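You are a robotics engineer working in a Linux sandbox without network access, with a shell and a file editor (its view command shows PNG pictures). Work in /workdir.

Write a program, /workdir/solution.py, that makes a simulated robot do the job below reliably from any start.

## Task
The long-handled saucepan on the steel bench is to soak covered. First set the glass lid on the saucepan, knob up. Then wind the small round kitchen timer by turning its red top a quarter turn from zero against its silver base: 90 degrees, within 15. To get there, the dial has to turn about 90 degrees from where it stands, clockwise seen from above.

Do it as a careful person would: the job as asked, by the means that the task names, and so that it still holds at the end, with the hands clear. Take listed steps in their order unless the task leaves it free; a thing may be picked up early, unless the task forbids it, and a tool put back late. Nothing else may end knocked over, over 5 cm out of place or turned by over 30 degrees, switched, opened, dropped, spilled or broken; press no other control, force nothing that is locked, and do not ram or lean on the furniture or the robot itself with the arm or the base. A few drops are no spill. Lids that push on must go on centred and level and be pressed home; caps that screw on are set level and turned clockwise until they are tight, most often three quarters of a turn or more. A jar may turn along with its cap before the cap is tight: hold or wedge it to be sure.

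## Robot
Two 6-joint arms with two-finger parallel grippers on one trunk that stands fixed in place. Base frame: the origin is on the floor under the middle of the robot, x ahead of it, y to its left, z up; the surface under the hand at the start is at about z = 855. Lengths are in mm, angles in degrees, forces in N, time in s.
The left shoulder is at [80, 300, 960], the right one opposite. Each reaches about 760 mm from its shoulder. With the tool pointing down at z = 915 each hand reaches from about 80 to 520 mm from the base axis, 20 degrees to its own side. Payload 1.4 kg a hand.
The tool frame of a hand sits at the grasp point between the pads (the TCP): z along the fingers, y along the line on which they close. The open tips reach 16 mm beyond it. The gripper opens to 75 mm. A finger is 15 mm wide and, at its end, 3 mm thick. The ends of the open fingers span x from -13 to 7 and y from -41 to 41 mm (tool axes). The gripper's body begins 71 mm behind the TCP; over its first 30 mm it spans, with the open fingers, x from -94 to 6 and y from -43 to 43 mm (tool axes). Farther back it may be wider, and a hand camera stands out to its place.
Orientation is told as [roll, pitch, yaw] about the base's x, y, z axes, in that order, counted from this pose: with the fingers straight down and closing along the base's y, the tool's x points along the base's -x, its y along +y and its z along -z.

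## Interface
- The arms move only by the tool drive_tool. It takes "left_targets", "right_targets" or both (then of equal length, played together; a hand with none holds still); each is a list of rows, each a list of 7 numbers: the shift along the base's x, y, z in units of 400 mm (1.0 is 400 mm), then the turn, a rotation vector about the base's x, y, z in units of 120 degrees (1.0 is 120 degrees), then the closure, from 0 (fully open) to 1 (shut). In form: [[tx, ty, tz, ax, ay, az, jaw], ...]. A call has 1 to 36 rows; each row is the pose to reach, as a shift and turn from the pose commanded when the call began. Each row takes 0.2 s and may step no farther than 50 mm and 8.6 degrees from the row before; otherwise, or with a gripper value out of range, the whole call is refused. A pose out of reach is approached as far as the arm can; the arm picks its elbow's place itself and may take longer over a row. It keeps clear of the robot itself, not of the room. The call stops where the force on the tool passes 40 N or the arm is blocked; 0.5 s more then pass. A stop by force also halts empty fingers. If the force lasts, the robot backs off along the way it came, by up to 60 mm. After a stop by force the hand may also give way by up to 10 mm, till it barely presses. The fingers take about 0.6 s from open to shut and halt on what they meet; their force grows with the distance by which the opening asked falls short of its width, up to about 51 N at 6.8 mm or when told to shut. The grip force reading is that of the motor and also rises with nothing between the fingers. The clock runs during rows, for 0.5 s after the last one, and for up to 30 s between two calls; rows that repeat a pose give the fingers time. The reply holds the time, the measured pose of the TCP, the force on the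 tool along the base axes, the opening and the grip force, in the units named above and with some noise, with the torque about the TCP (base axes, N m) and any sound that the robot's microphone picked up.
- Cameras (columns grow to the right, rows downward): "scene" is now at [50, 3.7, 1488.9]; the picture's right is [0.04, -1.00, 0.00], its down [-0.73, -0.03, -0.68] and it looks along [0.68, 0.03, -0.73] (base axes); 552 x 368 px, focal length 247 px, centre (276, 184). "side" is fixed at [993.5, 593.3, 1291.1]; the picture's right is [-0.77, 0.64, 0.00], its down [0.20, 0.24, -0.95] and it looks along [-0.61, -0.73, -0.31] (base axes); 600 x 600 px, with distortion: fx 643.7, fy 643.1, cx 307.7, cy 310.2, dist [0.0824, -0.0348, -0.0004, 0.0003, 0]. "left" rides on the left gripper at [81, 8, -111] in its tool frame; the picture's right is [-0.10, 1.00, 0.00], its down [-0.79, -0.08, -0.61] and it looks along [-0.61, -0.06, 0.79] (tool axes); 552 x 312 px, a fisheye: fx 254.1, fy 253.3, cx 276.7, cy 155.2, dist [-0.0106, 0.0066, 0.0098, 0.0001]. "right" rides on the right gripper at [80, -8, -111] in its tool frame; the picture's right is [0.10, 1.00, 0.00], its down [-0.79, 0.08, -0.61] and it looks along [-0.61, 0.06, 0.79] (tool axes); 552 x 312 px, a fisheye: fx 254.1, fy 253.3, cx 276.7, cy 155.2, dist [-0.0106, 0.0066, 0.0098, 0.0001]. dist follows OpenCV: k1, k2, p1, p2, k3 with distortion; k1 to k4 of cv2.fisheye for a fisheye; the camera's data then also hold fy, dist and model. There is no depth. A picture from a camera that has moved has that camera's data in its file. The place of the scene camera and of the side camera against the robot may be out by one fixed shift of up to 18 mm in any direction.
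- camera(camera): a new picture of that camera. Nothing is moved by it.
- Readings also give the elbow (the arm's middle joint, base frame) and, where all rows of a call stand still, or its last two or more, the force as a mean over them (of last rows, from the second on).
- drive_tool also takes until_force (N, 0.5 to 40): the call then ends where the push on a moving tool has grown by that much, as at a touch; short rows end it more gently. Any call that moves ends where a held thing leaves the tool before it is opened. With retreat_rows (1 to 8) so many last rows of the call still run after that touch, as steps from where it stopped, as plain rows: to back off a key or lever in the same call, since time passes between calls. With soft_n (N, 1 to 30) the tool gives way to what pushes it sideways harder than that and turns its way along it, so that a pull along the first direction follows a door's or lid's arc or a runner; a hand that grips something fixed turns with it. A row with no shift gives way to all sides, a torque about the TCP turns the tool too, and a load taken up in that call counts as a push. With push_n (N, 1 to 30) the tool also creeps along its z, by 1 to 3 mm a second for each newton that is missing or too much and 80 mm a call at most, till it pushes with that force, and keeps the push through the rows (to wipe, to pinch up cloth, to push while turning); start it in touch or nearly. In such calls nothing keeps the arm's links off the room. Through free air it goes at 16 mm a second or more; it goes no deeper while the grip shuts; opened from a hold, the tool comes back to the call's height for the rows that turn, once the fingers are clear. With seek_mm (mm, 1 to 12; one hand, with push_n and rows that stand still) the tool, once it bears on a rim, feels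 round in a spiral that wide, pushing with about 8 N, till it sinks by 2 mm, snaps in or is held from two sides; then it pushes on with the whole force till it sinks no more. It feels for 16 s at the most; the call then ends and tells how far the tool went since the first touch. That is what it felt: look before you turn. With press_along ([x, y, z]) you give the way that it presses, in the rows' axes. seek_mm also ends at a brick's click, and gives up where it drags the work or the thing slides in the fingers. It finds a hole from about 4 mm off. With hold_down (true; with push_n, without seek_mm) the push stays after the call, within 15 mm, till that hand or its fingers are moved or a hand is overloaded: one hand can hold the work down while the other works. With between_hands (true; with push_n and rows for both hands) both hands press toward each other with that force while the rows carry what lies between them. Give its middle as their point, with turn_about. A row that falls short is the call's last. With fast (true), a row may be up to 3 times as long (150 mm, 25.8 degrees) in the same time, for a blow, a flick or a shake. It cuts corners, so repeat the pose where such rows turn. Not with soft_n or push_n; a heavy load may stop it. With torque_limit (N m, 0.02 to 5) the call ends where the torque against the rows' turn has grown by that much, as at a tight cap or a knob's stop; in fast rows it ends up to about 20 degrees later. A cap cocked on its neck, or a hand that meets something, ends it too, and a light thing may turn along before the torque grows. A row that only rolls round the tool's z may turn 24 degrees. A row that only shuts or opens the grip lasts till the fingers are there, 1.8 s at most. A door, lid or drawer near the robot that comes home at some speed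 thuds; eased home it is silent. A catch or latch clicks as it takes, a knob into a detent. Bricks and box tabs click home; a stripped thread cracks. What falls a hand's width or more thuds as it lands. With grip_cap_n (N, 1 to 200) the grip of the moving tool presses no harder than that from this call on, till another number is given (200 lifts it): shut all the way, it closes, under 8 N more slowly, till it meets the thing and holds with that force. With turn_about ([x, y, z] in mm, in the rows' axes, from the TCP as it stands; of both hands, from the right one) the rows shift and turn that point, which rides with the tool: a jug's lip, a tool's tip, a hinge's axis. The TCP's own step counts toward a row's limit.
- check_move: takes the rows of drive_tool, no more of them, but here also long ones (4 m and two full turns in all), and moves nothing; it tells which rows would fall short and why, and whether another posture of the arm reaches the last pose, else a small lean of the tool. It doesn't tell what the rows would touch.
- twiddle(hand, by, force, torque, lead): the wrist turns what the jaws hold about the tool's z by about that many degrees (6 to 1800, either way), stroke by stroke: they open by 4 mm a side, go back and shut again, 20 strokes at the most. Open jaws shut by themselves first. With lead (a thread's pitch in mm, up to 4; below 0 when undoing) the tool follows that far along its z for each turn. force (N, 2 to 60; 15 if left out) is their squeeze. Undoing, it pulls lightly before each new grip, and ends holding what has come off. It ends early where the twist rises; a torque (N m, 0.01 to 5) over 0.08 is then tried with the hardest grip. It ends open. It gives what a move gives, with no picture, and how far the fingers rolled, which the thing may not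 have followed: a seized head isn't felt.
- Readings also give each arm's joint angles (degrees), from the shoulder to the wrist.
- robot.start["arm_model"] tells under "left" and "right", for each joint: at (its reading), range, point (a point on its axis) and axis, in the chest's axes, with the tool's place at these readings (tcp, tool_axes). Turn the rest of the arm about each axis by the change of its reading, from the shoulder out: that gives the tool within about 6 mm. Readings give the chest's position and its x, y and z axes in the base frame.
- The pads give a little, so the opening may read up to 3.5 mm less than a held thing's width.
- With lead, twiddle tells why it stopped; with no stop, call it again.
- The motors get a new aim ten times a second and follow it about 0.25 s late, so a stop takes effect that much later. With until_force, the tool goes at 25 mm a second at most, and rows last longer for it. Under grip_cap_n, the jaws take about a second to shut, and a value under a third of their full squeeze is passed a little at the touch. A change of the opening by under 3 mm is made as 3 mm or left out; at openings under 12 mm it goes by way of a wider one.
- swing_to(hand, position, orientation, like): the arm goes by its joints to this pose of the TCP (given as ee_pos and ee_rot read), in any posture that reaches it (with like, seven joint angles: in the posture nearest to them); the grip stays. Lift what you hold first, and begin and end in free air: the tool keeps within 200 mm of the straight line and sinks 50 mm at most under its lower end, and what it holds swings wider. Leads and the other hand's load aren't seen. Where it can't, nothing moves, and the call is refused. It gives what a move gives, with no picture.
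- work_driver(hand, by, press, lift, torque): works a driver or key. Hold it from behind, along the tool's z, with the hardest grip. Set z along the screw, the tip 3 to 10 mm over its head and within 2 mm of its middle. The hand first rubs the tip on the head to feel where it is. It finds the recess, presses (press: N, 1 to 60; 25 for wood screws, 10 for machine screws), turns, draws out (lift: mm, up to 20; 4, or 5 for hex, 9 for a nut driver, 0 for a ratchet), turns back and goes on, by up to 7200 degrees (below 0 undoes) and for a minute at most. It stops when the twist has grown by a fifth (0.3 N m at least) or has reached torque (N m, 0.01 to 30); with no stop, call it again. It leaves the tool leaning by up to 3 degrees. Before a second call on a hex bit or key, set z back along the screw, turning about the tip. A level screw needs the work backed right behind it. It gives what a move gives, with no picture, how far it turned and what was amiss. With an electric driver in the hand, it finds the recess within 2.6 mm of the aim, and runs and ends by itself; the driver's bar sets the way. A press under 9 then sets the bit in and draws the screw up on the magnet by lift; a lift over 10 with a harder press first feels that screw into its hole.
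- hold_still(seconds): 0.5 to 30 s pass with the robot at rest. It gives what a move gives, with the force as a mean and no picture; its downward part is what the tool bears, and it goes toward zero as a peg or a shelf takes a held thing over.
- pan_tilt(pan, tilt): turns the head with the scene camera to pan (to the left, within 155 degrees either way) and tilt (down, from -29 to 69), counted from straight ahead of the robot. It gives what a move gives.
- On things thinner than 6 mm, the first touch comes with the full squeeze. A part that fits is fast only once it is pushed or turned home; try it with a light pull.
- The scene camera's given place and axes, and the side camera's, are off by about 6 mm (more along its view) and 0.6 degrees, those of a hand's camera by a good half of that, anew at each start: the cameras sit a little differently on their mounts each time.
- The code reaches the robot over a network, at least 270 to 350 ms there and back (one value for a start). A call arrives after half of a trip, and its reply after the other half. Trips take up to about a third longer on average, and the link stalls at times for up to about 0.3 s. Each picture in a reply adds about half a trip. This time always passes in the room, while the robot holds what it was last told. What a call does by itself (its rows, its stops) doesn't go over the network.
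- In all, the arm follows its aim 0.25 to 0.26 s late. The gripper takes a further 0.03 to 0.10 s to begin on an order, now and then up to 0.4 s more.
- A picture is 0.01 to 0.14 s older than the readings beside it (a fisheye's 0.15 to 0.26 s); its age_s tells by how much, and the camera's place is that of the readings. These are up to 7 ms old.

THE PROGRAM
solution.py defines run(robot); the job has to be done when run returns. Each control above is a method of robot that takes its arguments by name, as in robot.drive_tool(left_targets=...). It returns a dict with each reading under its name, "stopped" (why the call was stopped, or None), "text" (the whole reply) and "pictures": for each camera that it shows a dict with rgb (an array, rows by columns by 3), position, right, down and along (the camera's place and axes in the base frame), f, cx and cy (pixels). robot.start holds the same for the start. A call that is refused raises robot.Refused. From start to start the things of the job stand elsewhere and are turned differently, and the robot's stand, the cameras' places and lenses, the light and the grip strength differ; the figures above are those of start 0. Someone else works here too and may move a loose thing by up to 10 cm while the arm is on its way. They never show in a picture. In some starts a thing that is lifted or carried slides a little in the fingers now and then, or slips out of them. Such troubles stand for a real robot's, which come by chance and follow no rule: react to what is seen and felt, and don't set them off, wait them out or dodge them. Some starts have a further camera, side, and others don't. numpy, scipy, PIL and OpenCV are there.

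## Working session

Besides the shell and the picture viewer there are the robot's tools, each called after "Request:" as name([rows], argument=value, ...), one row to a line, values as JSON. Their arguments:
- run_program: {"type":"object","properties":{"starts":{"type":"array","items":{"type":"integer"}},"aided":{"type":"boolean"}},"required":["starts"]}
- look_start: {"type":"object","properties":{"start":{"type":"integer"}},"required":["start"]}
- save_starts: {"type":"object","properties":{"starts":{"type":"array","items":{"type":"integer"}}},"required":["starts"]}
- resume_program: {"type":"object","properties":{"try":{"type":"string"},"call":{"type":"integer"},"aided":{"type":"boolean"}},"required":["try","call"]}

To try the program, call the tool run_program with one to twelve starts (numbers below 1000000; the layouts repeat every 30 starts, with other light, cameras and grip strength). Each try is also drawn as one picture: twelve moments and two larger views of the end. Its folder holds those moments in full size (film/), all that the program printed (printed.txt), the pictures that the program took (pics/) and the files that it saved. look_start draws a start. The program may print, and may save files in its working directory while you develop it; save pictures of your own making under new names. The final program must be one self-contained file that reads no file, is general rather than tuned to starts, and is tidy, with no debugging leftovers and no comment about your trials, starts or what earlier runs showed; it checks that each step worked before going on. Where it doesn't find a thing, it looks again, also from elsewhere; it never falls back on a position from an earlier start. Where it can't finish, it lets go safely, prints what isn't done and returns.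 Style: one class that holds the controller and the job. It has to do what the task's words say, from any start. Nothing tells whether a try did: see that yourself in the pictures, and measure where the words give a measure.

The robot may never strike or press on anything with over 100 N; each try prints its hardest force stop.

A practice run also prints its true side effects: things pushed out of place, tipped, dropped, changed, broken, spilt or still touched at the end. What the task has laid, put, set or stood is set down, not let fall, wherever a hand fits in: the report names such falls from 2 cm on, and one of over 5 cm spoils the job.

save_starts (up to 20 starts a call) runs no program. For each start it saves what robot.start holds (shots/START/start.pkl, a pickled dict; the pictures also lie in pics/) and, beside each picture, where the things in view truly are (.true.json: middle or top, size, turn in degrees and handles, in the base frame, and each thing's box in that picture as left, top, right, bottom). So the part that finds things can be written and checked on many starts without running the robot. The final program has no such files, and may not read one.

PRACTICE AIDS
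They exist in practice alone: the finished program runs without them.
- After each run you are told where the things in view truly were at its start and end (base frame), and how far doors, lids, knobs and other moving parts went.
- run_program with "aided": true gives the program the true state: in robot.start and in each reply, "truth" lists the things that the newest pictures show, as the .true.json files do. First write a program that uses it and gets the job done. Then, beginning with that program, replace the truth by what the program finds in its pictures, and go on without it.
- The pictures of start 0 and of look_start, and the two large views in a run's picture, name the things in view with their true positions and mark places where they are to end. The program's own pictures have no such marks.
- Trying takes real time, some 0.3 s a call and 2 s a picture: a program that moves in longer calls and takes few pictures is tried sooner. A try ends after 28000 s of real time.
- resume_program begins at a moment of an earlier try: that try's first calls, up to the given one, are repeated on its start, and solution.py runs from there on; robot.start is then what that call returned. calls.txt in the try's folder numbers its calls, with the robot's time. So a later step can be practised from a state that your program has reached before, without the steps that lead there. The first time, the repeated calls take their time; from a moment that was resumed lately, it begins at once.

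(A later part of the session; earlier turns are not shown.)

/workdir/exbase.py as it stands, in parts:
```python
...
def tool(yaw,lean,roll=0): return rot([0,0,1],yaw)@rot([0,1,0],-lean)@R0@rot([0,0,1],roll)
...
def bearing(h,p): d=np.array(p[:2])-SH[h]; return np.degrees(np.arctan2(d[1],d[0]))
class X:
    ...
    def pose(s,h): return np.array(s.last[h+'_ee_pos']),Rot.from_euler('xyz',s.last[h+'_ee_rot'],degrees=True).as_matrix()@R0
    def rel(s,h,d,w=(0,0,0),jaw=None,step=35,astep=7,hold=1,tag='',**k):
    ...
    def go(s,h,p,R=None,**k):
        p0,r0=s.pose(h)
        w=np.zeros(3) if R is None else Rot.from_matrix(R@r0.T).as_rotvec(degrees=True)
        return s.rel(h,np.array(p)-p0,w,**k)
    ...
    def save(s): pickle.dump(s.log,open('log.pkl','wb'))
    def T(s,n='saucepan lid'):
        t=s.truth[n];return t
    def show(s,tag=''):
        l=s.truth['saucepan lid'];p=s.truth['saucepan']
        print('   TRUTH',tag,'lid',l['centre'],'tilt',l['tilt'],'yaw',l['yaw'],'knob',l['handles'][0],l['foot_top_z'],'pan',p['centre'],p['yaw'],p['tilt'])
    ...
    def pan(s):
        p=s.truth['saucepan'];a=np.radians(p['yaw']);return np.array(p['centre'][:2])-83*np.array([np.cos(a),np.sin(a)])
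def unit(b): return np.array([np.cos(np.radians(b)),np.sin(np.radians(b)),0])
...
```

```bash
cd /workdir; cat solution.py | sed -n 1,400p | tail -120; ls runs; ls shots/0 shots/0/pics; cat shots/0/pics/*scene*.true.json; cat hv.py mont.py tab.py
```

```text
import numpy as np, pickle, time
from scipy.spatial.transform import Rotation as Rot
np.set_printoptions(precision=1,suppress=True,linewidth=200)
R0=np.diag([-1.,1,-1])
def rot(axis,deg): return Rot.from_rotvec(np.radians(deg)*np.asarray(axis,float)).as_matrix()
def tool(yaw,lean,roll=0): return rot([0,0,1],yaw)@rot([0,1,0],-lean)@R0@rot([0,0,1],roll)
SH={'left':np.array([60,300.]),'right':np.array([60,-300.])}
def bearing(h,p): d=np.array(p[:2])-SH[h]; return np.degrees(np.arctan2(d[1],d[0]))
class X:
    def __init__(s,robot):
        s.r=robot;s.last=dict(robot.start);s.log=[('start',{},robot.start)];s.jaw={'left':0,'right':0};s.truth={}
        s.note(robot.start)
    def note(s,o):
        for t in o.get('truth',[]) or []:
            if isinstance(t,dict): s.truth[t['name']]=t
    def call(s,n,**k):
        o=getattr(s.r,n)(**k);s.log.append((n,k,o));s.last.update(o);s.note(o);return o
    def pose(s,h): return np.array(s.last[h+'_ee_pos']),Rot.from_euler('xyz',s.last[h+'_ee_rot'],degrees=True).as_matrix()@R0
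    def rel(s,h,d,w=(0,0,0),jaw=None,step=35,astep=7,hold=1,tag='',**k):
        d=np.array(d,float);w=np.array(w,float)
        if jaw is not None:s.jaw[h]=jaw
        n=int(max(1,np.ceil(np.linalg.norm(d)/step),np.ceil(np.linalg.norm(w)/astep)))
        rows=[list(d*min(1,(i+1)/n)/400)+list(w*min(1,(i+1)/n)/120)+[s.jaw[h]] for i in range(n+hold)]
        p0=s.pose(h)[0]
        o=s.call('drive_tool',**{h+'_targets':rows},**k)
        print(len(s.log)-1,tag,h,'d',d,'w',w,'moved',s.pose(h)[0]-p0,'pos',s.last[h+'_ee_pos'],s.last[h+'_ee_rot'],'F',s.last[h+'_wrist_force'],s.last[h+'_wrist_torque'],'w',s.last[h+'_width'],s.last[h+'_finger_force'],'t',s.last['t'],o['stopped'],list(o.get('pictures',{})))
        return o
    def go(s,h,p,R=None,**k):
        p0,r0=s.pose(h)
        w=np.zeros(3) if R is None else Rot.from_matrix(R@r0.T).as_rotvec(degrees=True)
        return s.rel(h,np.array(p)-p0,w,**k)
    def cam(s,c): return s.call('camera',camera=c)
    def save(s): pickle.dump(s.log,open('log.pkl','wb'))
    def T(s,n='saucepan lid'):
        t=s.truth[n];return t
    def show(s,tag=''):
        l=s.truth['saucepan lid'];p=s.truth['saucepan']
        print('   TRUTH',tag,'lid',l['centre'],'tilt',l['tilt'],'yaw',l['yaw'],'knob',l['handles'][0],l['foot_top_z'],'pan',p['centre'],p['yaw'],p['tilt'])
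    def showt(s,tag=''):
        t=s.truth['kitchen timer'];d=s.truth['dial']
        print('   TRUTH',tag,'timer',t['centre'],'yaw',t['yaw'],'tilt',t['tilt'],'dial',d['now'])
    def pan(s):
        p=s.truth['saucepan'];a=np.radians(p['yaw']);return np.array(p['centre'][:2])-83*np.array([np.cos(a),np.sin(a)])
def unit(b): return np.array([np.cos(np.radians(b)),np.sin(np.radians(b)),0])
def turn(x,h,c,deg,per=5,**k):
    n=int(max(1,np.ceil(abs(deg)/per)))
    p=x.pose(h)[0];rows=[]
    for i in range(1,n+3):
        a=deg*min(1,i/n);q=c+rot([0,0,1],a)@(p-c)
        rows.append(list((q-p)/400)+[0,0,a/120,x.jaw[h]])
    o=x.call('drive_tool',left_targets=rows,**k)
    print('turn',deg,k,x.last['left_ee_pos'],x.last['left_ee_rot'],x.last['left_wrist_force'],x.last['left_wrist_torque'],x.last['left_width'],o['stopped']);x.showt()
def run(robot):
    x=X(robot);h='right'
    try:
        x.call('pan_tilt',pan=0,tilt=45);x.cam('scene')
        x.rel('right',[0,0,70])
        k=np.array(x.T()['handles'][0]);b=bearing(h,k);u=unit(b);L=58
        x.go(h,k-30*u+[0,0,30],tool(b,L));x.cam(h)
        k=np.array(x.T()['handles'][0])
        x.go(h,k,tool(b,L));x.go(h,k,tool(b,L))
        x.rel(h,[0,0,0],jaw=1,hold=2)
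        x.rel(h,[0,0,38],-4*x.pose(h)[1][:,1]);x.show('lift')
        x.rel(h,[-60,0,0]);x.rel(h,[0,0,100])
        c=np.r_[x.pan(),1020];b=bearing(h,c);u=unit(b);v=unit(b+90)
        x.go(h,c,tool(b,L));x.cam(h)
        for off in (4*v,7*v,10*v,-14*v,5*u,-8*u,12*u):
            for i in range(3):
                x.rel(h,np.r_[x.pan()+off[:2]-x.T()['centre'][:2],990-x.T()['centre'][2]])
            x.show(f'HOVER {off}')
            x.rel(h,[0,0,-20],step=5);x.show('D1')
            x.rel(h,[0,0,-25],step=5);x.show('D2')
            x.rel(h,[0,0,0],jaw=0,hold=3);x.show('OPEN')
            x.cam(h);x.cam('scene')
            k=np.array(x.T()['handles'][0])
            x.go(h,k,tool(b,L));x.go(h,k,tool(b,L))
            x.rel(h,[0,0,0],jaw=1,hold=2)
            x.rel(h,[0,0,55],-4*x.pose(h)[1][:,1]);x.show('lift')
        x.rel(h,[0,0,-55],step=5);x.rel(h,[0,0,0],jaw=0,hold=3)
    finally: x.save()
003_start0
004_start0
005_start16
006_start1
006_start13
006_start19
006_start28
006_start4
006_start5
007_start16
shots/0:
pics
start.pkl

shots/0/pics:
000_left.json
000_left.png
000_left.true.json
000_right.json
000_right.png
000_right.true.json
000_scene.json
000_scene.png
000_scene.true.json
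000_side.json
000_side.png
000_side.true.json
{"time_s": 0.0, "things": [{"name": "saucepan lid", "centre": [570.0, -220.0, 884.0], "size": [180.0, 180.0, 58.0], "yaw": -90.0, "tilt": 0, "foot_top_z": [855.0, 913.0], "handles": [[570.0, -220.0, 907.0]], "box": [326, 177, 381, 221]}, {"name": "saucepan", "centre": [630.0, -83.0, 904.0], "size": [344.0, 178.0, 97.0], "yaw": -90.0, "tilt": 0, "foot_top_z": [855.0, 952.0], "handles": [[630.0, -193.0, 940.0]], "box": [260, 146, 370, 201]}, {"name": "dial", "centre": [561.0, 158.0, 903.0], "moves": "turns", "axis": [0.0, 0.0, -1.0], "pivot": [561.0, 158.0, 894.0], "now": 0.0, "shut_open": [0.0, 355.0], "box": [227, 178, 247, 196]}, {"name": "kitchen timer", "centre": [561.0, 158.0, 872.0], "size": [62.0, 62.0, 34.0], "yaw": -51.0, "tilt": 0, "foot_top_z": [855.0, 889.0], "box": [228, 190, 248, 203]}, {"name": "cutlery drawer", "centre": [564.0, -475.0, 680.0], "handles": [[330.0, -475.0, 760.0]], "moves": "slides", "axis": [-1.0, 0.0, 0.0], "now": 0.0, "shut_open": [0.0, 400.0], "box": [353, 268, 482, 294]}, {"name": "sponge", "centre": [670.0, 530.0, 871.0], "corners": [[707.0, 491.0, 858.0], [692.0, 579.0, 858.0], [633.0, 569.0, 858.0], [648.0, 481.0, 872.0]], "top_z": 887.0}, {"name": "utensil drawer", "centre": [569.0, -5.0, 704.0], "handles": [[330.0, -5.0, 760.0]], "moves": "slides", "axis": [-1.0, 0.0, 0.0], "now": 0.0, "shut_open": [0.0, 400.0], "box": [210, 260, 362, 283]}, {"name": "carrot end", "centre": [785.0, 225.0, 863.0], "size": [31.0, 31.0, 17.0], "yaw": -10.0, "tilt": 0, "foot_top_z": [855.0, 872.0], "box": [227, 147, 234, 154]}, {"name": "scouring pad", "centre": [800.0, -240.0, 860.0], "size": [150.0, 100.0, 9.0], "yaw": -90.0, "tilt": 0, "foot_top_z": [855.0, 864.0], "box": [329, 144, 371, 163]}, {"name":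 "carrot end", "centre": [825.0, 210.0, 863.0], "size": [27.0, 27.0, 17.0], "yaw": -90.0, "tilt": 0, "foot_top_z": [855.0, 872.0], "box": [233, 141, 239, 148]}, {"name": "steam pan", "centre": [760.0, -560.0, 905.0], "size": [325.0, 265.0, 100.0], "yaw": -90.0, "tilt": 0, "foot_top_z": [855.0, 955.0], "box": [392, 121, 516, 173]}]}import sys,cv2,glob,os
from mont import mont
ims=[]
for f in sys.argv[4:]:
    i=cv2.imread(f)
    if 'left' in os.path.basename(f) or 'right' in os.path.basename(f): i=i[::-1,::-1].copy()
    cv2.putText(i,os.path.basename(f)[:-4],(60,15),0,.5,(0,255,0),1);ims.append(i)
mont(ims,int(sys.argv[2]),sys.argv[1],float(sys.argv[3]))
import sys,cv2,numpy as np
def mont(ims,cols,out,scale=1):
    ims=[cv2.resize(i,None,fx=scale,fy=scale,interpolation=cv2.INTER_CUBIC) if scale!=1 else i for i in ims]
    h=max(i.shape[0] for i in ims);w=max(i.shape[1] for i in ims)
    rows=(len(ims)+cols-1)//cols
    M=np.zeros((rows*h,cols*w,3),np.uint8)
    for k,i in enumerate(ims):
        M[k//cols*h:k//cols*h+i.shape[0],k%cols*w:k%cols*w+i.shape[1]]=i
    cv2.imwrite(out,M)
if __name__=='__main__':
    mont([cv2.imread(f) for f in sys.argv[4:]],int(sys.argv[2]),sys.argv[1],float(sys.argv[3]))
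import pickle,json,glob,os,sys
for i in sorted(int(x) for x in os.listdir('shots')):
    s=pickle.load(open(f'shots/{i}/start.pkl','rb'))
    th={}
    for f in glob.glob(f'shots/{i}/pics/*.true.json'):
        for t in json.load(open(f))['things']:
            th.setdefault(t['name'],t)
    L,P,T,D=[th.get(k,{}) for k in('saucepan lid','saucepan','kitchen timer','dial')]
    print(i,list(s['pictures']),s['left_ee_pos'],s['right_ee_pos'],s['head pan, tilt'],s['chest position'], s['pictures']['scene']['position'], s['pictures']['scene']['f'])
    print('   lid',L.get('centre'),L.get('size'),L.get('foot_top_z'),L.get('handles'),'pan',P.get('centre'),P.get('size'),P.get('yaw'),P.get('handles'))
    print('   timer',T.get('centre'),T.get('size'),T.get('yaw'),D.get('centre'),D.get('now'), [k for k in th if k not in('saucepan lid','saucepan','kitchen timer','dial')])
```

```bash
cd /workdir; python3 mont.py v/a.png 2 1.5 shots/0/pics/000_scene.png shots/16/pics/000_scene.png shots/0/pics/000_side.png shots/16/pics/000_side.png; python3 tab.py | grep -A0 timer | cut -c1-90; python3 - <<'E'
import pickle
s=pickle.load(open('/workdir/shots/0/start.pkl','rb'))
print(s['arm_model'])
E
```

```text
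   timer [561.0, 158.0, 872.0] [62.0, 62.0, 34.0] -51.0 [561.0, 158.0, 903.0] 0.0 ['cutler
--
   timer [359.0, 213.0, 872.0] [62.0, 62.0, 34.0] 37.0 [359.0, 213.0, 903.0] 0.0 ['cutlery
--
   timer [480.0, 186.0, 872.0] [62.0, 62.0, 34.0] 113.0 [480.0, 186.0, 903.0] 0.0 ['cutler
--
   timer [456.0, 228.0, 872.0] [62.0, 62.0, 34.0] 163.0 [456.0, 228.0, 903.0] 0.0 ['cutler
--
   timer [429.0, 177.0, 872.0] [62.0, 62.0, 34.0] 37.0 [429.0, 177.0, 903.0] 0.0 ['cutlery
--
   timer [381.0, 161.0, 872.0] [62.0, 62.0, 34.0] -138.0 [381.0, 161.0, 903.0] 0.0 ['cutle
--
   timer [576.0, 145.0, 872.0] [62.0, 62.0, 34.0] 59.0 [576.0, 145.0, 903.0] 0.0 ['cutlery
--
   timer [472.0, 144.0, 872.0] [62.0, 62.0, 34.0] 2.0 [472.0, 144.0, 903.0] 0.0 ['cutlery 
--
   timer [381.0, 37.0, 872.0] [62.0, 62.0, 34.0] -171.0 [381.0, 37.0, 903.0] 0.0 ['cutlery
--
   timer [451.0, 68.0, 872.0] [62.0, 62.0, 34.0] 43.0 [451.0, 68.0, 903.0] 0.0 ['cutlery d
--
   timer [416.0, 213.0, 872.0] [62.0, 62.0, 34.0] -106.0 [416.0, 213.0, 903.0] 0.0 ['cutle
--
   timer [542.0, 325.0, 872.0] [62.0, 62.0, 34.0] -32.0 [542.0, 325.0, 903.0] 0.0 ['cutler
--
   timer [431.0, 105.0, 872.0] [62.0, 62.0, 34.0] 174.0 [431.0, 105.0, 903.0] 0.0 ['cutler
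--
   timer [393.0, 147.0, 872.0] [62.0, 62.0, 34.0] 24.0 [393.0, 147.0, 903.0] 0.0 ['cutlery
--
   timer [491.0, 87.0, 872.0] [62.0, 62.0, 34.0] -52.0 [491.0, 87.0, 903.0] 0.0 ['cutlery 
--
   timer [483.0, -11.0, 872.0] [62.0, 62.0, 34.0] -178.0 [483.0, -11.0, 903.0] 0.0 ['cutle
--
   timer [427.0, 165.0, 872.0] [62.0, 62.0, 34.0] 134.0 [427.0, 165.0, 903.0] 0.0 ['cutler
--
   timer [566.0, 218.0, 872.0] [62.0, 62.0, 34.0] -154.0 [566.0, 218.0, 903.0] 0.0 ['cutle
--
   timer [525.0, 274.0, 872.0] [62.0, 62.0, 34.0] 44.0 [525.0, 274.0, 903.0] 0.0 ['cutlery
--
   timer [440.0, 208.0, 872.0] [62.0, 62.0, 34.0] 125.0 [440.0, 208.0, 903.0] 0.0 ['cutler
--
   timer [483.0, 34.0, 872.0] [62.0, 62.0, 34.0] 134.0 [483.0, 34.0, 903.0] 0.0 ['cutlery 
--
   timer [504.0, 107.0, 872.0] [62.0, 62.0, 34.0] -13.0 [504.0, 107.0, 903.0] 0.0 ['cutler
--
   timer [399.0, 64.0, 872.0] [62.0, 62.0, 34.0] -171.0 [399.0, 64.0, 903.0] 0.0 ['cutlery
--
   timer [438.0, 211.0, 872.0] [62.0, 62.0, 34.0] -16.0 [438.0, 211.0, 903.0] 0.0 ['cutler
--
   timer [416.0, 142.0, 872.0] [62.0, 62.0, 34.0] -6.0 [416.0, 142.0, 903.0] 0.0 ['cutlery
--
   timer [349.0, 139.0, 872.0] [62.0, 62.0, 34.0] -78.0 [349.0, 139.0, 903.0] 0.0 ['cutler
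--
   timer [577.0, 245.0, 872.0] [62.0, 62.0, 34.0] -53.0 [577.0, 245.0, 903.0] 0.0 ['cutler
--
   timer [422.0, 188.0, 872.0] [62.0, 62.0, 34.0] -20.0 [422.0, 188.0, 903.0] 0.0 ['cutler
--
   timer [407.0, 208.0, 872.0] [62.0, 62.0, 34.0] -175.0 [407.0, 208.0, 903.0] 0.0 ['cutle
--
   timer [350.0, 195.0, 872.0] [62.0, 62.0, 34.0] 79.0 [350.0, 195.0, 903.0] 0.0 ['cutlery
{'left': {'at': [0.08, 26.78, 0.0, 93.09, 60.0, 89.69, -0.27], 'range': [[-148.0, 173.0], [-88.0, 118.0], [0.0, 0.0], [2.0, 175.0], [-88.0, 88.0], [2.0, 178.0], [-118.0, 118.0]], 'point': [[60.0, 300.0, -40.9], [80.0, 299.9, 0.0], [80.0, 299.9, 0.0], [198.9, 299.8, 235.7], [441.3, 299.5, 165.7], [481.0, 299.4, 91.8], [441.5, 299.3, 56.4]], 'axis': [[0.0, 0.0, -1.0], [0.0013, 1.0, 0.0], [0.0, 0.0, 0.0], [0.0013, 1.0, 0.0], [0.0013, 1.0, 0.0], [1.0, -0.0013, 0.0024], [-0.0024, 0.0054, 1.0]], 'slides': [False, False, False, False, False, False, False], 'tcp': [397.9, 298.9, -74.7], 'tool_axes': [[-1.0, 0.006, -0.0024], [0.006, 1.0, -0.0054], [0.0024, -0.0054, -1.0]]}, 'right': {'at': [-0.26, 26.75, 0.0, 93.26, 59.96, 89.52, -0.35], 'range': [[-148.0, 173.0], [-88.0, 118.0], [0.0, 0.0], [2.0, 175.0], [-88.0, 88.0], [2.0, 178.0], [-118.0, 118.0]], 'point': [[60.0, -300.0, -40.9], [80.0, -300.1, 0.0], [80.0, -300.1, 0.0], [198.8, -300.6, 235.8], [441.0, -301.7, 165.2], [480.5, -301.9, 91.2], [441.1, -301.4, 55.9]], 'axis': [[0.0, 0.0, 1.0], [0.0045, 1.0, 0.0], [0.0, 0.0, 0.0], [0.0045, 1.0, 0.0], [0.0045, 1.0, 0.0], [-1.0, 0.0045, -0.0007], [0.0007, 0.0083, -1.0]], 'slides': [False, False, False, False, False, False, False], 'tcp': [397.1, -300.4, -75.1], 'tool_axes': [[-1.0, -0.0016, -0.0007], [-0.0016, 1.0, 0.0083], [0.0007, 0.0083, -1.0]]}}
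```

View /workdir/v/a.png

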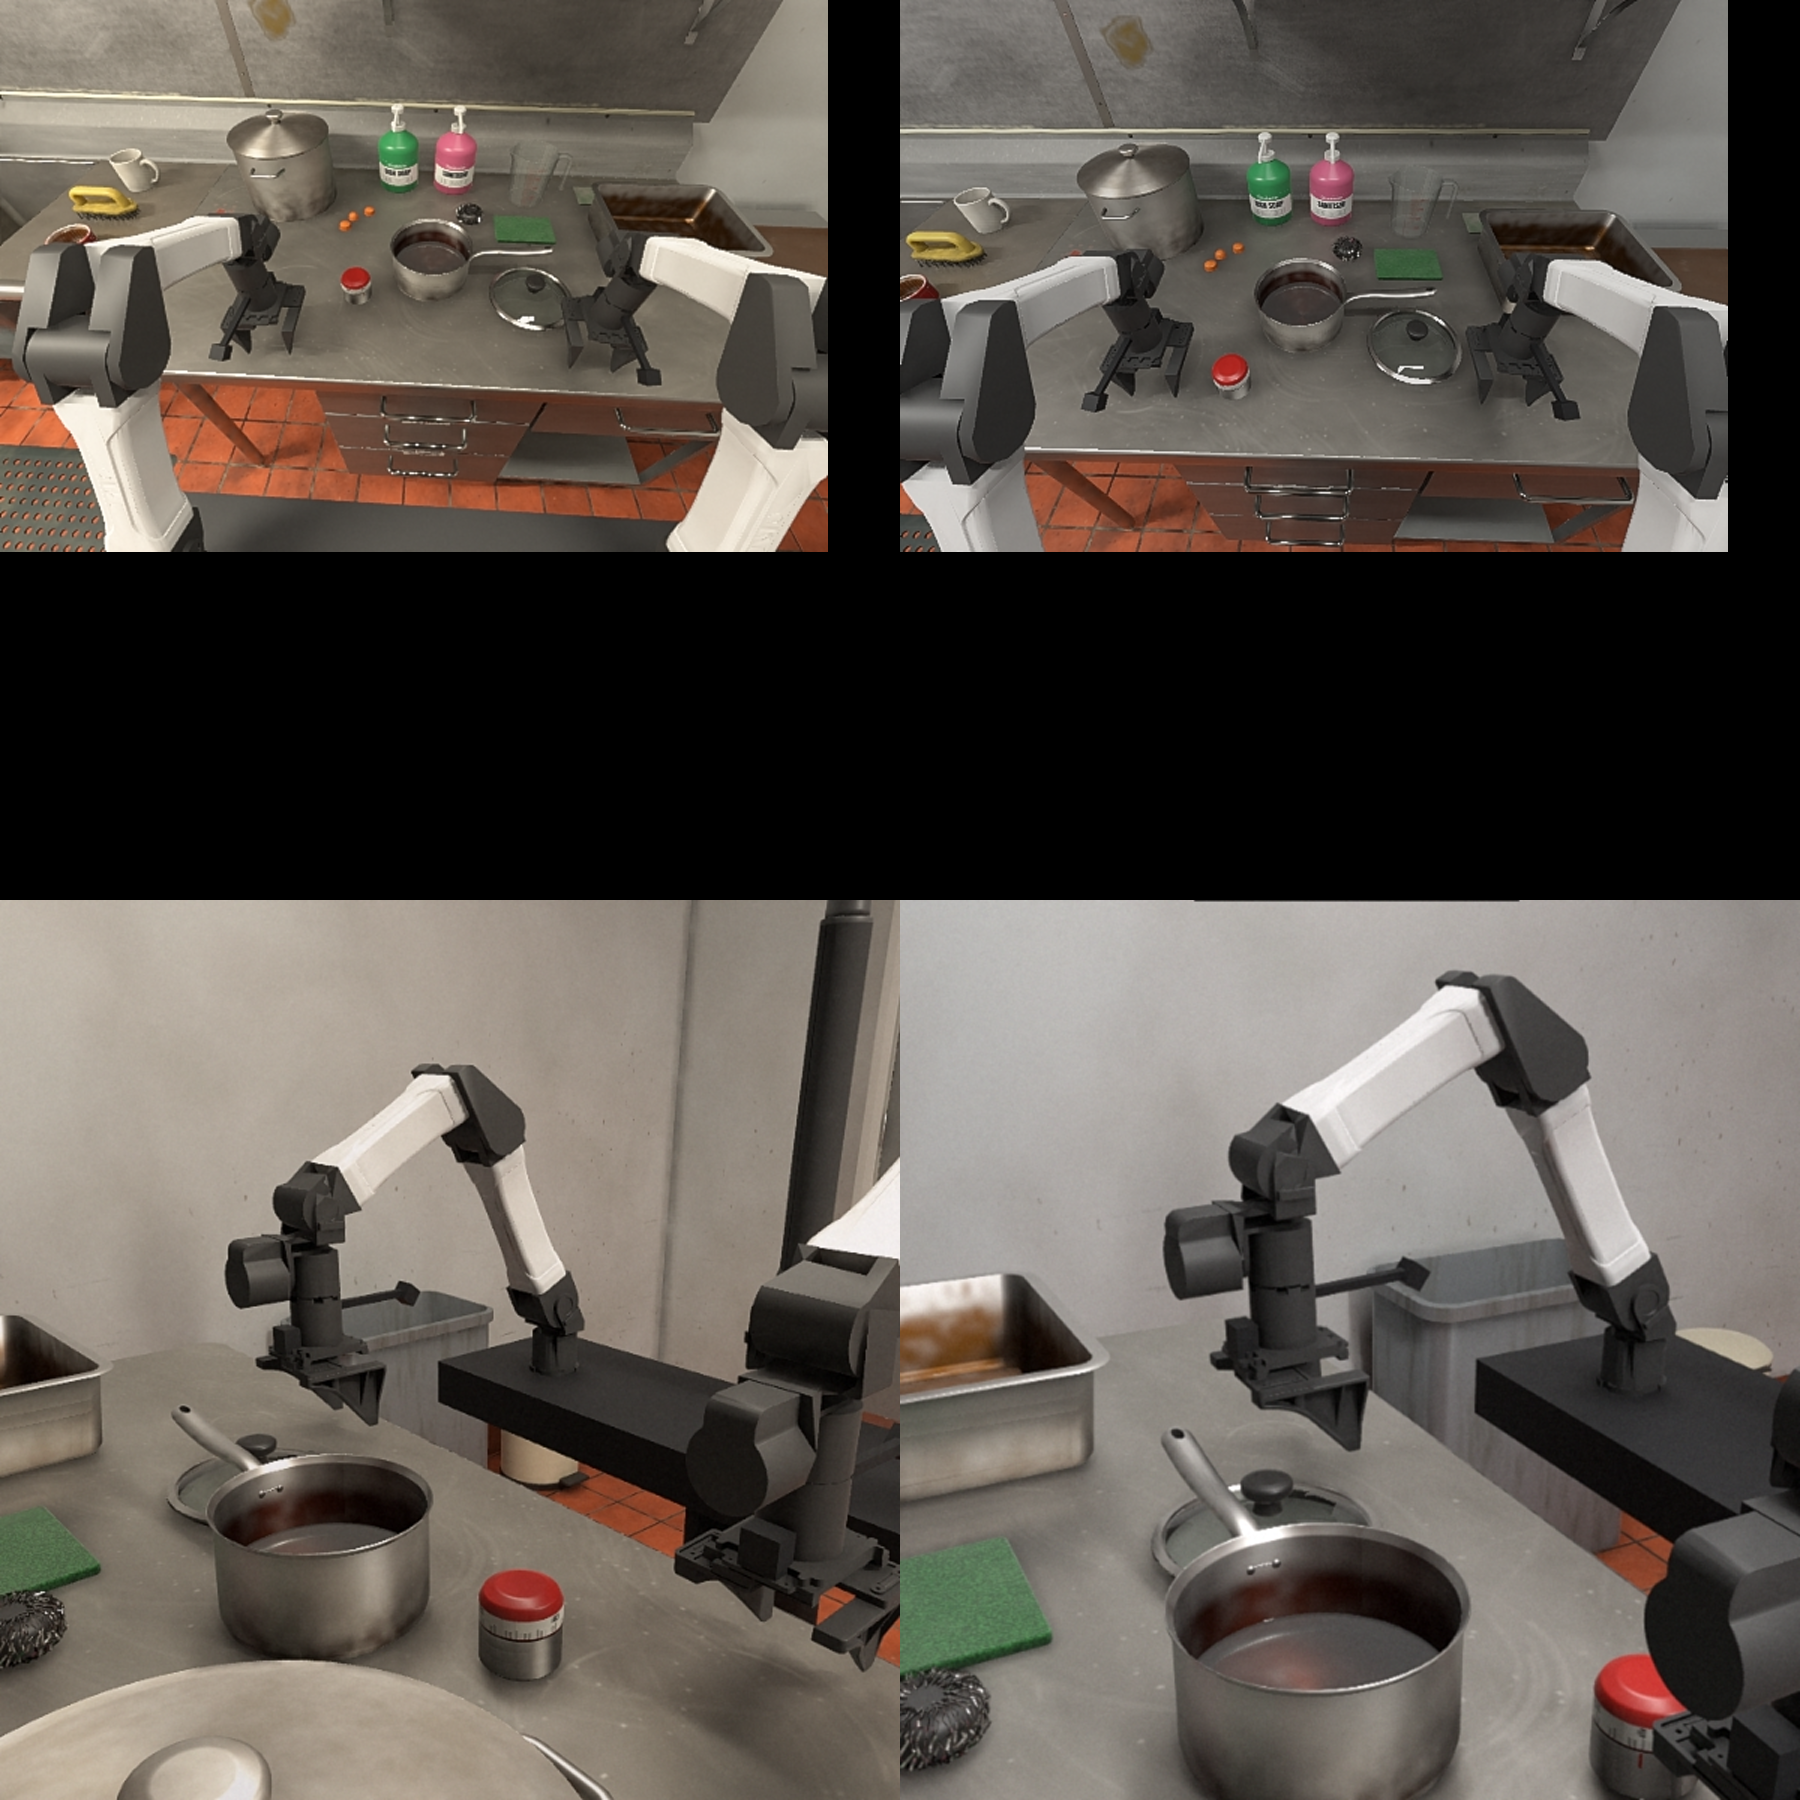

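```bash
cd /workdir; cat > ex1.py <<'E'
def lean_of(R): return np.degrees(np.arccos(-R[2,2]))
def run(robot):
    x=X(robot);h='right'
    import builtins
    def off():
        l=x.T();d=np.r_[np.array(l['centre'][:2])-x.pan(),0]
        return f"rad {d@u:.1f} lat {d@v:.1f} z {l['centre'][2]} tilt {l['tilt']} pan {x.pan()} lean {lean_of(x.pose(h)[1]):.1f} F {x.last[h+'_wrist_force']} w {x.last[h+'_width']}"
    res=[]
    try:
        x.rel('right',[0,0,70])
        k=np.array(x.T()['handles'][0]);b=bearing(h,k);u=unit(b);L=58
        x.go(h,k-30*u+[0,0,30],tool(b,L))
        k=np.array(x.T()['handles'][0])
        x.go(h,k,tool(b,L));x.go(h,k,tool(b,L))
        x.rel(h,[0,0,0],jaw=1,hold=2,grip_cap_n=25)
        x.rel(h,[0,0,38],-4*x.pose(h)[1][:,1]);x.show('lift')
        x.rel(h,[-60,0,0]);x.rel(h,[0,0,110])
        c=np.r_[x.pan(),1025];b=bearing(h,c);u=unit(b);v=unit(b+90)
        x.go(h,c,tool(b,L+8))
        for r,l in ((8,0),(8,5),(8,-5),(8,9),(8,-9),(3,5),(13,-5),(13,0),(3,0)):
            o=r*u+l*v
            for i in range(3):
                x.rel(h,np.r_[x.pan()+o[:2]-x.T()['centre'][:2],998-x.T()['centre'][2]],(lean_of(x.pose(h)[1])-L-8)*v)
            print('   HOVER',r,l,off())
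            for i in range(3):
                x.rel(h,[0,0,-10],step=5);print('   DOWN',off())
            for i in range(4):
                x.rel(h,-5*u+[0,0,-6],step=3);print('   DRAG',off())
            x.rel(h,[0,0,-10],step=5);print('   PRESS',off())
            x.rel(h,8*u+[0,0,8],step=5);print('   EASE',off())
            x.rel(h,[0,0,0],jaw=0,hold=3);print('   OPEN',off());res.append((r,l,off()))
            k=np.array(x.T()['handles'][0])
            x.go(h,k,tool(b,L));x.go(h,k,tool(b,L))
            x.rel(h,[0,0,0],jaw=1,hold=2)
            x.rel(h,[0,0,60],-4*x.pose(h)[1][:,1]);x.show('lift')
        x.rel(h,[0,0,-60],step=5);x.rel(h,[0,0,0],jaw=0,hold=3)
    finally:
        x.save()
        for r in res: print(r)
E
cat exbase.py ex1.py > solution.py
```

```text
(no output)
```

Request:
run_program(starts=[0], aided=true)

```text
start 0: the program ran to its end; ended at 287 s after 164 calls; force stops 0; side effects: saucepan was pushed out of place; picture: runs/008_start0/film.png
truly, at the start (base frame, mm): saucepan lid middle [570.0, -220.0, 884.0], turned -90.0 degrees; saucepan middle [630.0, -83.0, 904.0], turned -90.0 degrees; dial middle [561.0, 158.0, 903.0], turned to 0.0 degrees (shut 0.0, open 355.0); kitchen timer middle [561.0, 158.0, 872.0], turned -51.0 degrees; cutlery drawer middle [564.0, -475.0, 680.0], slid to 0.0 (shut 0.0, open 400.0); sponge middle [670.0, 530.0, 871.0]; utensil drawer middle [569.0, -5.0, 704.0], slid to 0.0 (shut 0.0, open 400.0); carrot end middle [785.0, 225.0, 863.0], turned -10.0 degrees; scouring pad middle [800.0, -240.0, 860.0], turned -90.0 degrees; carrot end middle [825.0, 210.0, 863.0], turned -90.0 degrees; steam pan middle [760.0, -560.0, 905.0], turned -90.0 degrees
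truly, at the end (base frame, mm): saucepan lid middle [633.0, 17.0, 884.0], turned -61.0 degrees; saucepan middle [755.0, 88.0, 904.0], turned -75.0 degrees; dial middle [561.0, 158.0, 903.0], turned to 0.0 degrees (shut 0.0, open 355.0); kitchen timer middle [561.0, 158.0, 872.0], turned -51.0 degrees; utensil drawer middle [569.0, -5.0, 704.0], slid to 0.0 (shut 0.0, open 400.0); steel scourer middle [840.0, -100.0, 872.0], turned -90.0 degrees; scouring pad middle [800.0, -240.0, 860.0], turned -90.0 degrees; sponge middle [670.0, 530.0, 871.0]; sanitiser bottle middle [1000.0, -60.0, 947.0], turned -90.0 degrees; dish soap bottle middle [1000.0, 100.0, 947.0], turned -90.0 degrees; sanitiser pump middle [981.0, -60.0, 1074.0], slid to -0.0 (shut 0.0, open 20.0); dish soap pump middle [981.0, 100.0, 1074.0], slid to -0.0 (shut 0.0, open 20.0); towel drawer middle [562.0, -5.0, 511.0], slid to 0.0 (shut 0.0, open 400.0); measuring jug middle [950.0, -280.0, 927.0], turned -90.0 degrees
truly, parts that move: dial turns from 0 (shut) to 355 (open) degrees: 0 at the start, 0 to 0 on the way, 0 at the end; cutlery drawer slides from 0 (shut) to 400 (open) mm: 0 at the start, 0 to 0 on the way, 0 at the end; utensil drawer slides from 0 (shut) to 400 (open) mm: 0 at the start, 0 to 0 on the way, 0 at the end; towel drawer slides from 0 (shut) to 400 (open) mm: 0 at the start, 0 to 0 on the way, 0 at the end; sanitiser pump slides from 0 (shut) to 20 (open) mm: -0 at the start, -0 to -0 on the way, -0 at the end; dish soap pump slides from 0 (shut) to 20 (open) mm: -0 at the start, -0 to -0 on the way, -0 at the end
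] w 0.0 14.5 t 271.5 None []
   EASE rad -154.0 lat -87.5 z 884.0 tilt 0 pan [733.5 168.2] lean 66.3 F [-6.7, -5.0, -0.4] w 0.0
158  right d [0. 0. 0.] w [0. 0. 0.] moved [ 0.5 -1.   0.6] pos [651.1, 57.6, 956.0] [0.9, -66.4, 27.0] F [0.9, 0.3, -0.4] [0.02, -0.04, -0.02] w 75.1 0.1 t 274.5 None []
   OPEN rad -154.0 lat -87.5 z 884.0 tilt 0 pan [733.5 168.2] lean 66.4 F [0.9, 0.3, -0.4] w 75.1
159  right d [-13.1 -38.6 -49. ] w [-4.2  7.3 -0. ] moved [-10.2 -34.7 -56. ] pos [640.9, 22.9, 900.0] [-0.2, -58.1, 27.7] F [6.8, 4.3, 1.0] [-0.03, 0.07, -0.04] w 75.1 0.1 t 275.9 None []
160  right d [-2.9 -3.9  7. ] w [0.  0.1 0.2] moved [-5.  -3.2  1.1] pos [635.9, 19.7, 901.1] [0.0, -57.4, 27.8] F [6.1, 3.7, -0.5] [0.02, -0.01, -0.09] w 75.1 0.0 t 277.2 None []
161  right d [0. 0. 0.] w [0. 0. 0.] moved [ 2.7 -0.9  4.1] pos [638.6, 18.8, 905.2] [-0.6, -58.0, 28.5] F [6.3, 4.1, -0.2] [-0.1, 0.01, -0.04] w 40.7 23.7 t 280.2 None []
162  right d [ 0.  0. 60.] w [ 1.9 -3.5  0. ] moved [-16.4  -9.   10.4] pos [622.2, 9.8, 915.6] [-0.5, -53.8, 28.4] F [0.7, -0.2, -6.0] [0.01, -0.05, 0.02] w 40.3 22.3 t 281.8 None []
   TRUTH lift lid [620.0, 7.0, 891.0] tilt 4 yaw -61.0 knob [620.0, 8.0, 914.0] [854.0, 928.0] pan [755.0, 88.0, 904.0] -75.0 0
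163  right d [  0.   0. -60.] w [0. 0. 0.] moved [12.1  9.5 -7.3] pos [634.3, 19.3, 908.3] [2.2, -61.2, 25.9] F [3.2, 1.9, 2.0] [0.12, 0.21, 0.03] w 40.3 22.4 t 285.2 None []
164  right d [0. 0. 0.] w [0. 0. 0.] moved [ 0.  -1.  -1.7] pos [634.3, 18.3, 906.6] [1.2, -61.1, 27.0] F [1.9, 0.2, 0.9] [0.04, 0.05, 0.01] w 75.1 0.0 t 287.1 None []
(8, 0, 'rad -175.5 lat -159.6 z 884.0 tilt 0 pan [630.   0.] lean 67.5 F [1.7, 1.1, 0.5] w 75.1')
(8, 5, 'rad -148.1 lat -130.9 z 884.0 tilt 0 pan [598.1 -36.2] lean 66.7 F [1.2, 0.6, -0.1] w 75.1')
(8, -5, 'rad -164.0 lat -87.6 z 884.0 tilt 0 pan [719.3 151.9] lean 72.6 F [-0.8, -1.1, -0.7] w 75.1')
(8, 9, 'rad -175.6 lat -88.2 z 884.0 tilt 0 pan [719.3 151.9] lean 63.9 F [0.1, 0.4, 0.2] w 75.1')
(8, -9, 'rad -167.8 lat -77.7 z 884.0 tilt 0 pan [721.3 154.9] lean 65.3 F [-4.8, -3.6, 0.5] w 75.1')
(3, 5, 'rad -183.0 lat -76.4 z 884.0 tilt 0 pan [721.3 154.9] lean 64.0 F [4.2, 2.1, 0.4] w 74.3')
(13, -5, 'rad -157.9 lat -79.1 z 884.0 tilt 0 pan [726.9 160.5] lean 67.3 F [2.0, 0.3, -1.0] w 74.9')
(13, 0, 'rad -161.9 lat -75.9 z 884.0 tilt 0 pan [734.9 167.5] lean 64.1 F [-3.5, -3.0, -0.4] w 75.1')
(3, 0, 'rad -154.0 lat -87.5 z 884.0 tilt 0 pan [733.5 168.2] lean 66.4 F [0.9, 0.3, -0.4] w 75.1')
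```

```bash
cd /workdir; head -24 runs/008_start0/printed.txt | cut -c1-260
```

```text
1  right d [ 0.  0. 70.] w [0. 0. 0.] moved [-1.   0.3 64. ] pos [396.1, -300.1, 949.0] [0.5, 0.7, 0.1] F [0.9, -0.3, -1.0] [0.01, -0.01, 0.04] w 75.1 0.0 t 1.3 None []
2  right d [144.3  75.5 -12. ] w [  4.2 -58.6   7.8] moved [147.3  74.2   1.2] pos [543.4, -225.9, 950.2] [0.3, -59.3, 8.4] F [-1.2, -0.5, 1.9] [0.05, 0.07, -0.01] w 75.1 0.0 t 4.2 None []
3  right d [ 26.6   5.9 -43.2] w [-0.3  1.3  0.3] moved [ 21.6   5.7 -51. ] pos [565.0, -220.2, 899.2] [0.1, -57.3, 8.9] F [-4.6, -2.0, 1.1] [0.01, 0.06, 0.01] w 75.1 0.2 t 5.9 None []
4  right d [5.  0.2 7.8] w [ 0.1 -0.7 -0.1] moved [7.5 0.9 9.9] pos [572.5, -219.3, 909.1] [0.1, -58.3, 8.9] F [-2.2, -0.5, 0.8] [-0.02, 0.0, 0.04] w 75.1 0.1 t 7.2 None []
5  right d [0. 0. 0.] w [0. 0. 0.] moved [ 0.1 -0.3  0.1] pos [572.6, -219.6, 909.2] [-0.1, -58.3, 9.1] F [-2.6, -0.5, 0.7] [0.05, -0.02, 0.04] w 40.3 24.5 t 10.0 None []
6  right d [ 0.  0. 38.] w [ 0.6 -4.   0. ] moved [-9.3 -0.9  7.9] pos [563.3, -220.5, 917.1] [-0.3, -57.4, 9.3] F [2.7, 0.0, -3.9] [0.02, -0.06, -0.02] w 40.3 24.5 t 11.6 None []
   TRUTH lift lid [561.0, -222.0, 891.0] tilt 1 yaw -90.0 knob [561.0, -222.0, 914.0] [861.0, 921.0] pan [630.0, -83.0, 904.0] -90.0 0
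7  right d [-60.   0.   0.] w [0. 0. 0.] moved [-48.9   1.1  25.7] pos [514.4, -219.4, 942.8] [-0.6, -61.8, 9.8] F [-0.7, -0.2, -2.3] [0.02, 0.0, 0.05] w 15.5 0.1 t 13.5 stopped in row 3 (right hand): the held thing left the tool; the commanded pose is now the
8  right d [  0.   0. 110.] w [0. 0. 0.] moved [  0.1  -0.2 103.6] pos [514.5, -219.6, 1046.4] [-0.6, -61.1, 9.8] F [0.5, -0.1, -1.1] [0.0, -0.04, -0.03] w 0.0 20.4 t 15.3 None []
9  right d [115.5 219.6 -21.4] w [ 1.8 -4.6 18.5] moved [116.  215.4 -10.2] pos [630.5, -4.2, 1036.2] [-0.1, -67.3, 27.0] F [-6.7, -3.5, -2.1] [0.03, -0.05, -0.05] w 0.0 21.0 t 18.0 None []
10  right d [ 88.1 226.7 114. ] w [-0.6  1.2  0. ] moved [17.8 50.4 34.5] pos [648.3, 46.2, 1070.7] [0.0, -68.1, 28.0] F [-3.9, -2.9, 0.4] [0.08, -0.07, 0.05] w 0.0 21.4 t 19.3 None []
11  right d [ 88.1 226.7 114. ] w [-1.   1.9  0. ] moved [ 0.2  0.8 -8.5] pos [648.5, 47.0, 1062.2] [-0.1, -67.2, 28.1] F [-2.3, -1.5, 1.0] [0.05, -0.09, 0.03] w 0.0 20.2 t 20.4 None []
12  right d [ 88.1 226.7 114. ] w [-0.6  1.1  0. ] moved [-0.2 -0.1  2.2] pos [648.3, 46.9, 1064.4] [-0.1, -67.4, 28.1] F [-1.0, -1.4, 0.6] [0.04, -0.06, 0.02] w 0.0 20.6 t 21.5 None []
   HOVER 8 0 rad -175.5 lat -159.6 z 884.0 tilt 0 pan [630.   0.] lean 67.4 F [-1.0, -1.4, 0.6] w 0.0
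13  right d [  0.   0. -10.] w [0. 0. 0.] moved [  1.3   1.1 -28.1] pos [649.6, 48.0, 1036.3] [-0.4, -65.3, 28.4] F [8.1, 4.7, 2.0] [-0.05, 0.04, 0.05] w 0.0 21.0 t 22.9 None []
   DOWN rad -175.5 lat -159.6 z 884.0 tilt 0 pan [630.   0.] lean 65.3 F [8.1, 4.7, 2.0] w 0.0
14  right d [  0.   0. -10.] w [0. 0. 0.] moved [-0.2  0.3 -9.4] pos [649.4, 48.3, 1026.9] [-0.4, -65.3, 28.4] F [6.9, 4.9, 1.8] [-0.01, 0.05, 0.07] w 0.0 20.5 t 24.4 None []
   DOWN rad -175.5 lat -159.6 z 884.0 tilt 0 pan [630.   0.] lean 65.3 F [6.9, 4.9, 1.8] w 0.0
15  right d [  0.   0. -10.] w [0. 0. 0.] moved [ -0.5   0.1 -11.8] pos [648.9, 48.4, 1015.1] [-0.4, -65.1, 28.5] F [5.8, 2.6, 0.8] [-0.05, 0.07, 0.07] w 0.0 20.6 t 26.0 None []
   DOWN rad -175.5 lat -159.6 z 884.0 tilt 0 pan [630.   0.] lean 65.1 F [5.8, 2.6, 0.8] w 0.0
16  right d [-4.4 -2.3 -6. ] w [0. 0. 0.] moved [-4.3 -2.6 -4.9] pos [644.6, 45.8, 1010.2] [-0.4, -65.2, 28.5] F [7.1, 4.9, 1.4] [-0.06, 0.05, 0.04] w 0.0 20.8 t 27.6 None []
   DRAG rad -175.5 lat -159.6 z 884.0 tilt 0 pan [630.   0.] lean 65.2 F [7.1, 4.9, 1.4] w 0.0
17  right d [-4.4 -2.3 -6. ] w [0. 0. 0.] moved [-4.4 -2.1 -5.7] pos [640.2, 43.7, 1004.5] [-0.4, -65.2, 28.5] F [7.6, 3.8, 1.3] [-0.04, 0.05, 0.05] w 0.0 20.9 t 29.3 None []
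   DRAG rad -175.5 lat -159.6 z 884.0 tilt 0 pan [630.   0.] lean 65.2 F [7.6, 3.8, 1.3] w 0.0
```

```bash
cd /workdir; cat > ex1.py <<'E'
def lean_of(R): return np.degrees(np.arccos(-R[2,2]))
def pick(x,h,L=58,cap=200):
    for n in range(4):
        x.rel(h,[0,0,0],jaw=0,hold=2)
        k=np.array(x.T()['handles'][0]);b=bearing(h,k);u=unit(b)
        x.go(h,k-30*u+[0,0,30],tool(b,L))
        k=np.array(x.T()['handles'][0])
        x.go(h,k,tool(b,L));x.go(h,k,tool(b,L))
        x.rel(h,[0,0,0],jaw=1,hold=2,grip_cap_n=cap)
        x.rel(h,[0,0,38],-4*x.pose(h)[1][:,1]);x.show('lift')
        if x.last[h+'_width']<30: continue
        x.rel(h,[-60,0,0]);x.show('pull')
        if x.last[h+'_width']<30: continue
        x.rel(h,[0,0,110]);x.show('up')
        if x.last[h+'_width']>30: return
def run(robot):
    x=X(robot);h='right'
    def off():
        l=x.T();d=np.r_[np.array(l['centre'][:2])-x.pan(),0]
        return f"rad {d@u:.1f} lat {d@v:.1f} z {l['centre'][2]} tilt {l['tilt']} pan {x.pan()} lean {lean_of(x.pose(h)[1]):.1f} F {x.last[h+'_wrist_force']} w {x.last[h+'_width']}"
    res=[];L=58
    try:
        x.rel('right',[0,0,70])
        pick(x,h)
        c=np.r_[x.pan(),1025];b=bearing(h,c);u=unit(b);v=unit(b+90)
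        x.go(h,c,tool(b,L+8))
        for r,l in ((8,0),(8,5),(8,-5),(8,9),(8,-9),(3,5),(13,-5),(13,0),(3,0)):
            o=r*u+l*v
            for i in range(3):
                if x.last[h+'_width']<30: return
                x.rel(h,np.r_[x.pan()+o[:2]-x.T()['centre'][:2],998-x.T()['centre'][2]],(lean_of(x.pose(h)[1])-L-8)*v)
            print('   HOVER',r,l,off())
            for i in range(3):
                x.rel(h,[0,0,-10],step=5,grip_cap_n=20);print('   DOWN',off())
            for i in range(4):
                x.rel(h,-5*u+[0,0,-6],step=3);print('   DRAG',off())
            x.rel(h,[0,0,-10],step=5);print('   PRESS',off())
            x.rel(h,8*u+[0,0,8],step=5);print('   EASE',off())
            x.rel(h,[0,0,0],jaw=0,hold=3);print('   OPEN',off());res.append((r,l,off()))
            k=np.array(x.T()['handles'][0])
            x.go(h,k,tool(b,L));x.go(h,k,tool(b,L))
            x.rel(h,[0,0,0],jaw=1,hold=2,grip_cap_n=200)
            x.rel(h,[0,0,60],-4*x.pose(h)[1][:,1]);x.show('lift')
        x.rel(h,[0,0,-60],step=5);x.rel(h,[0,0,0],jaw=0,hold=3)
    finally:
        x.save()
        for r in res: print(r)
        print('.\n'*30)
E
cat exbase.py ex1.py > solution.py
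```

```text
(no output)
```

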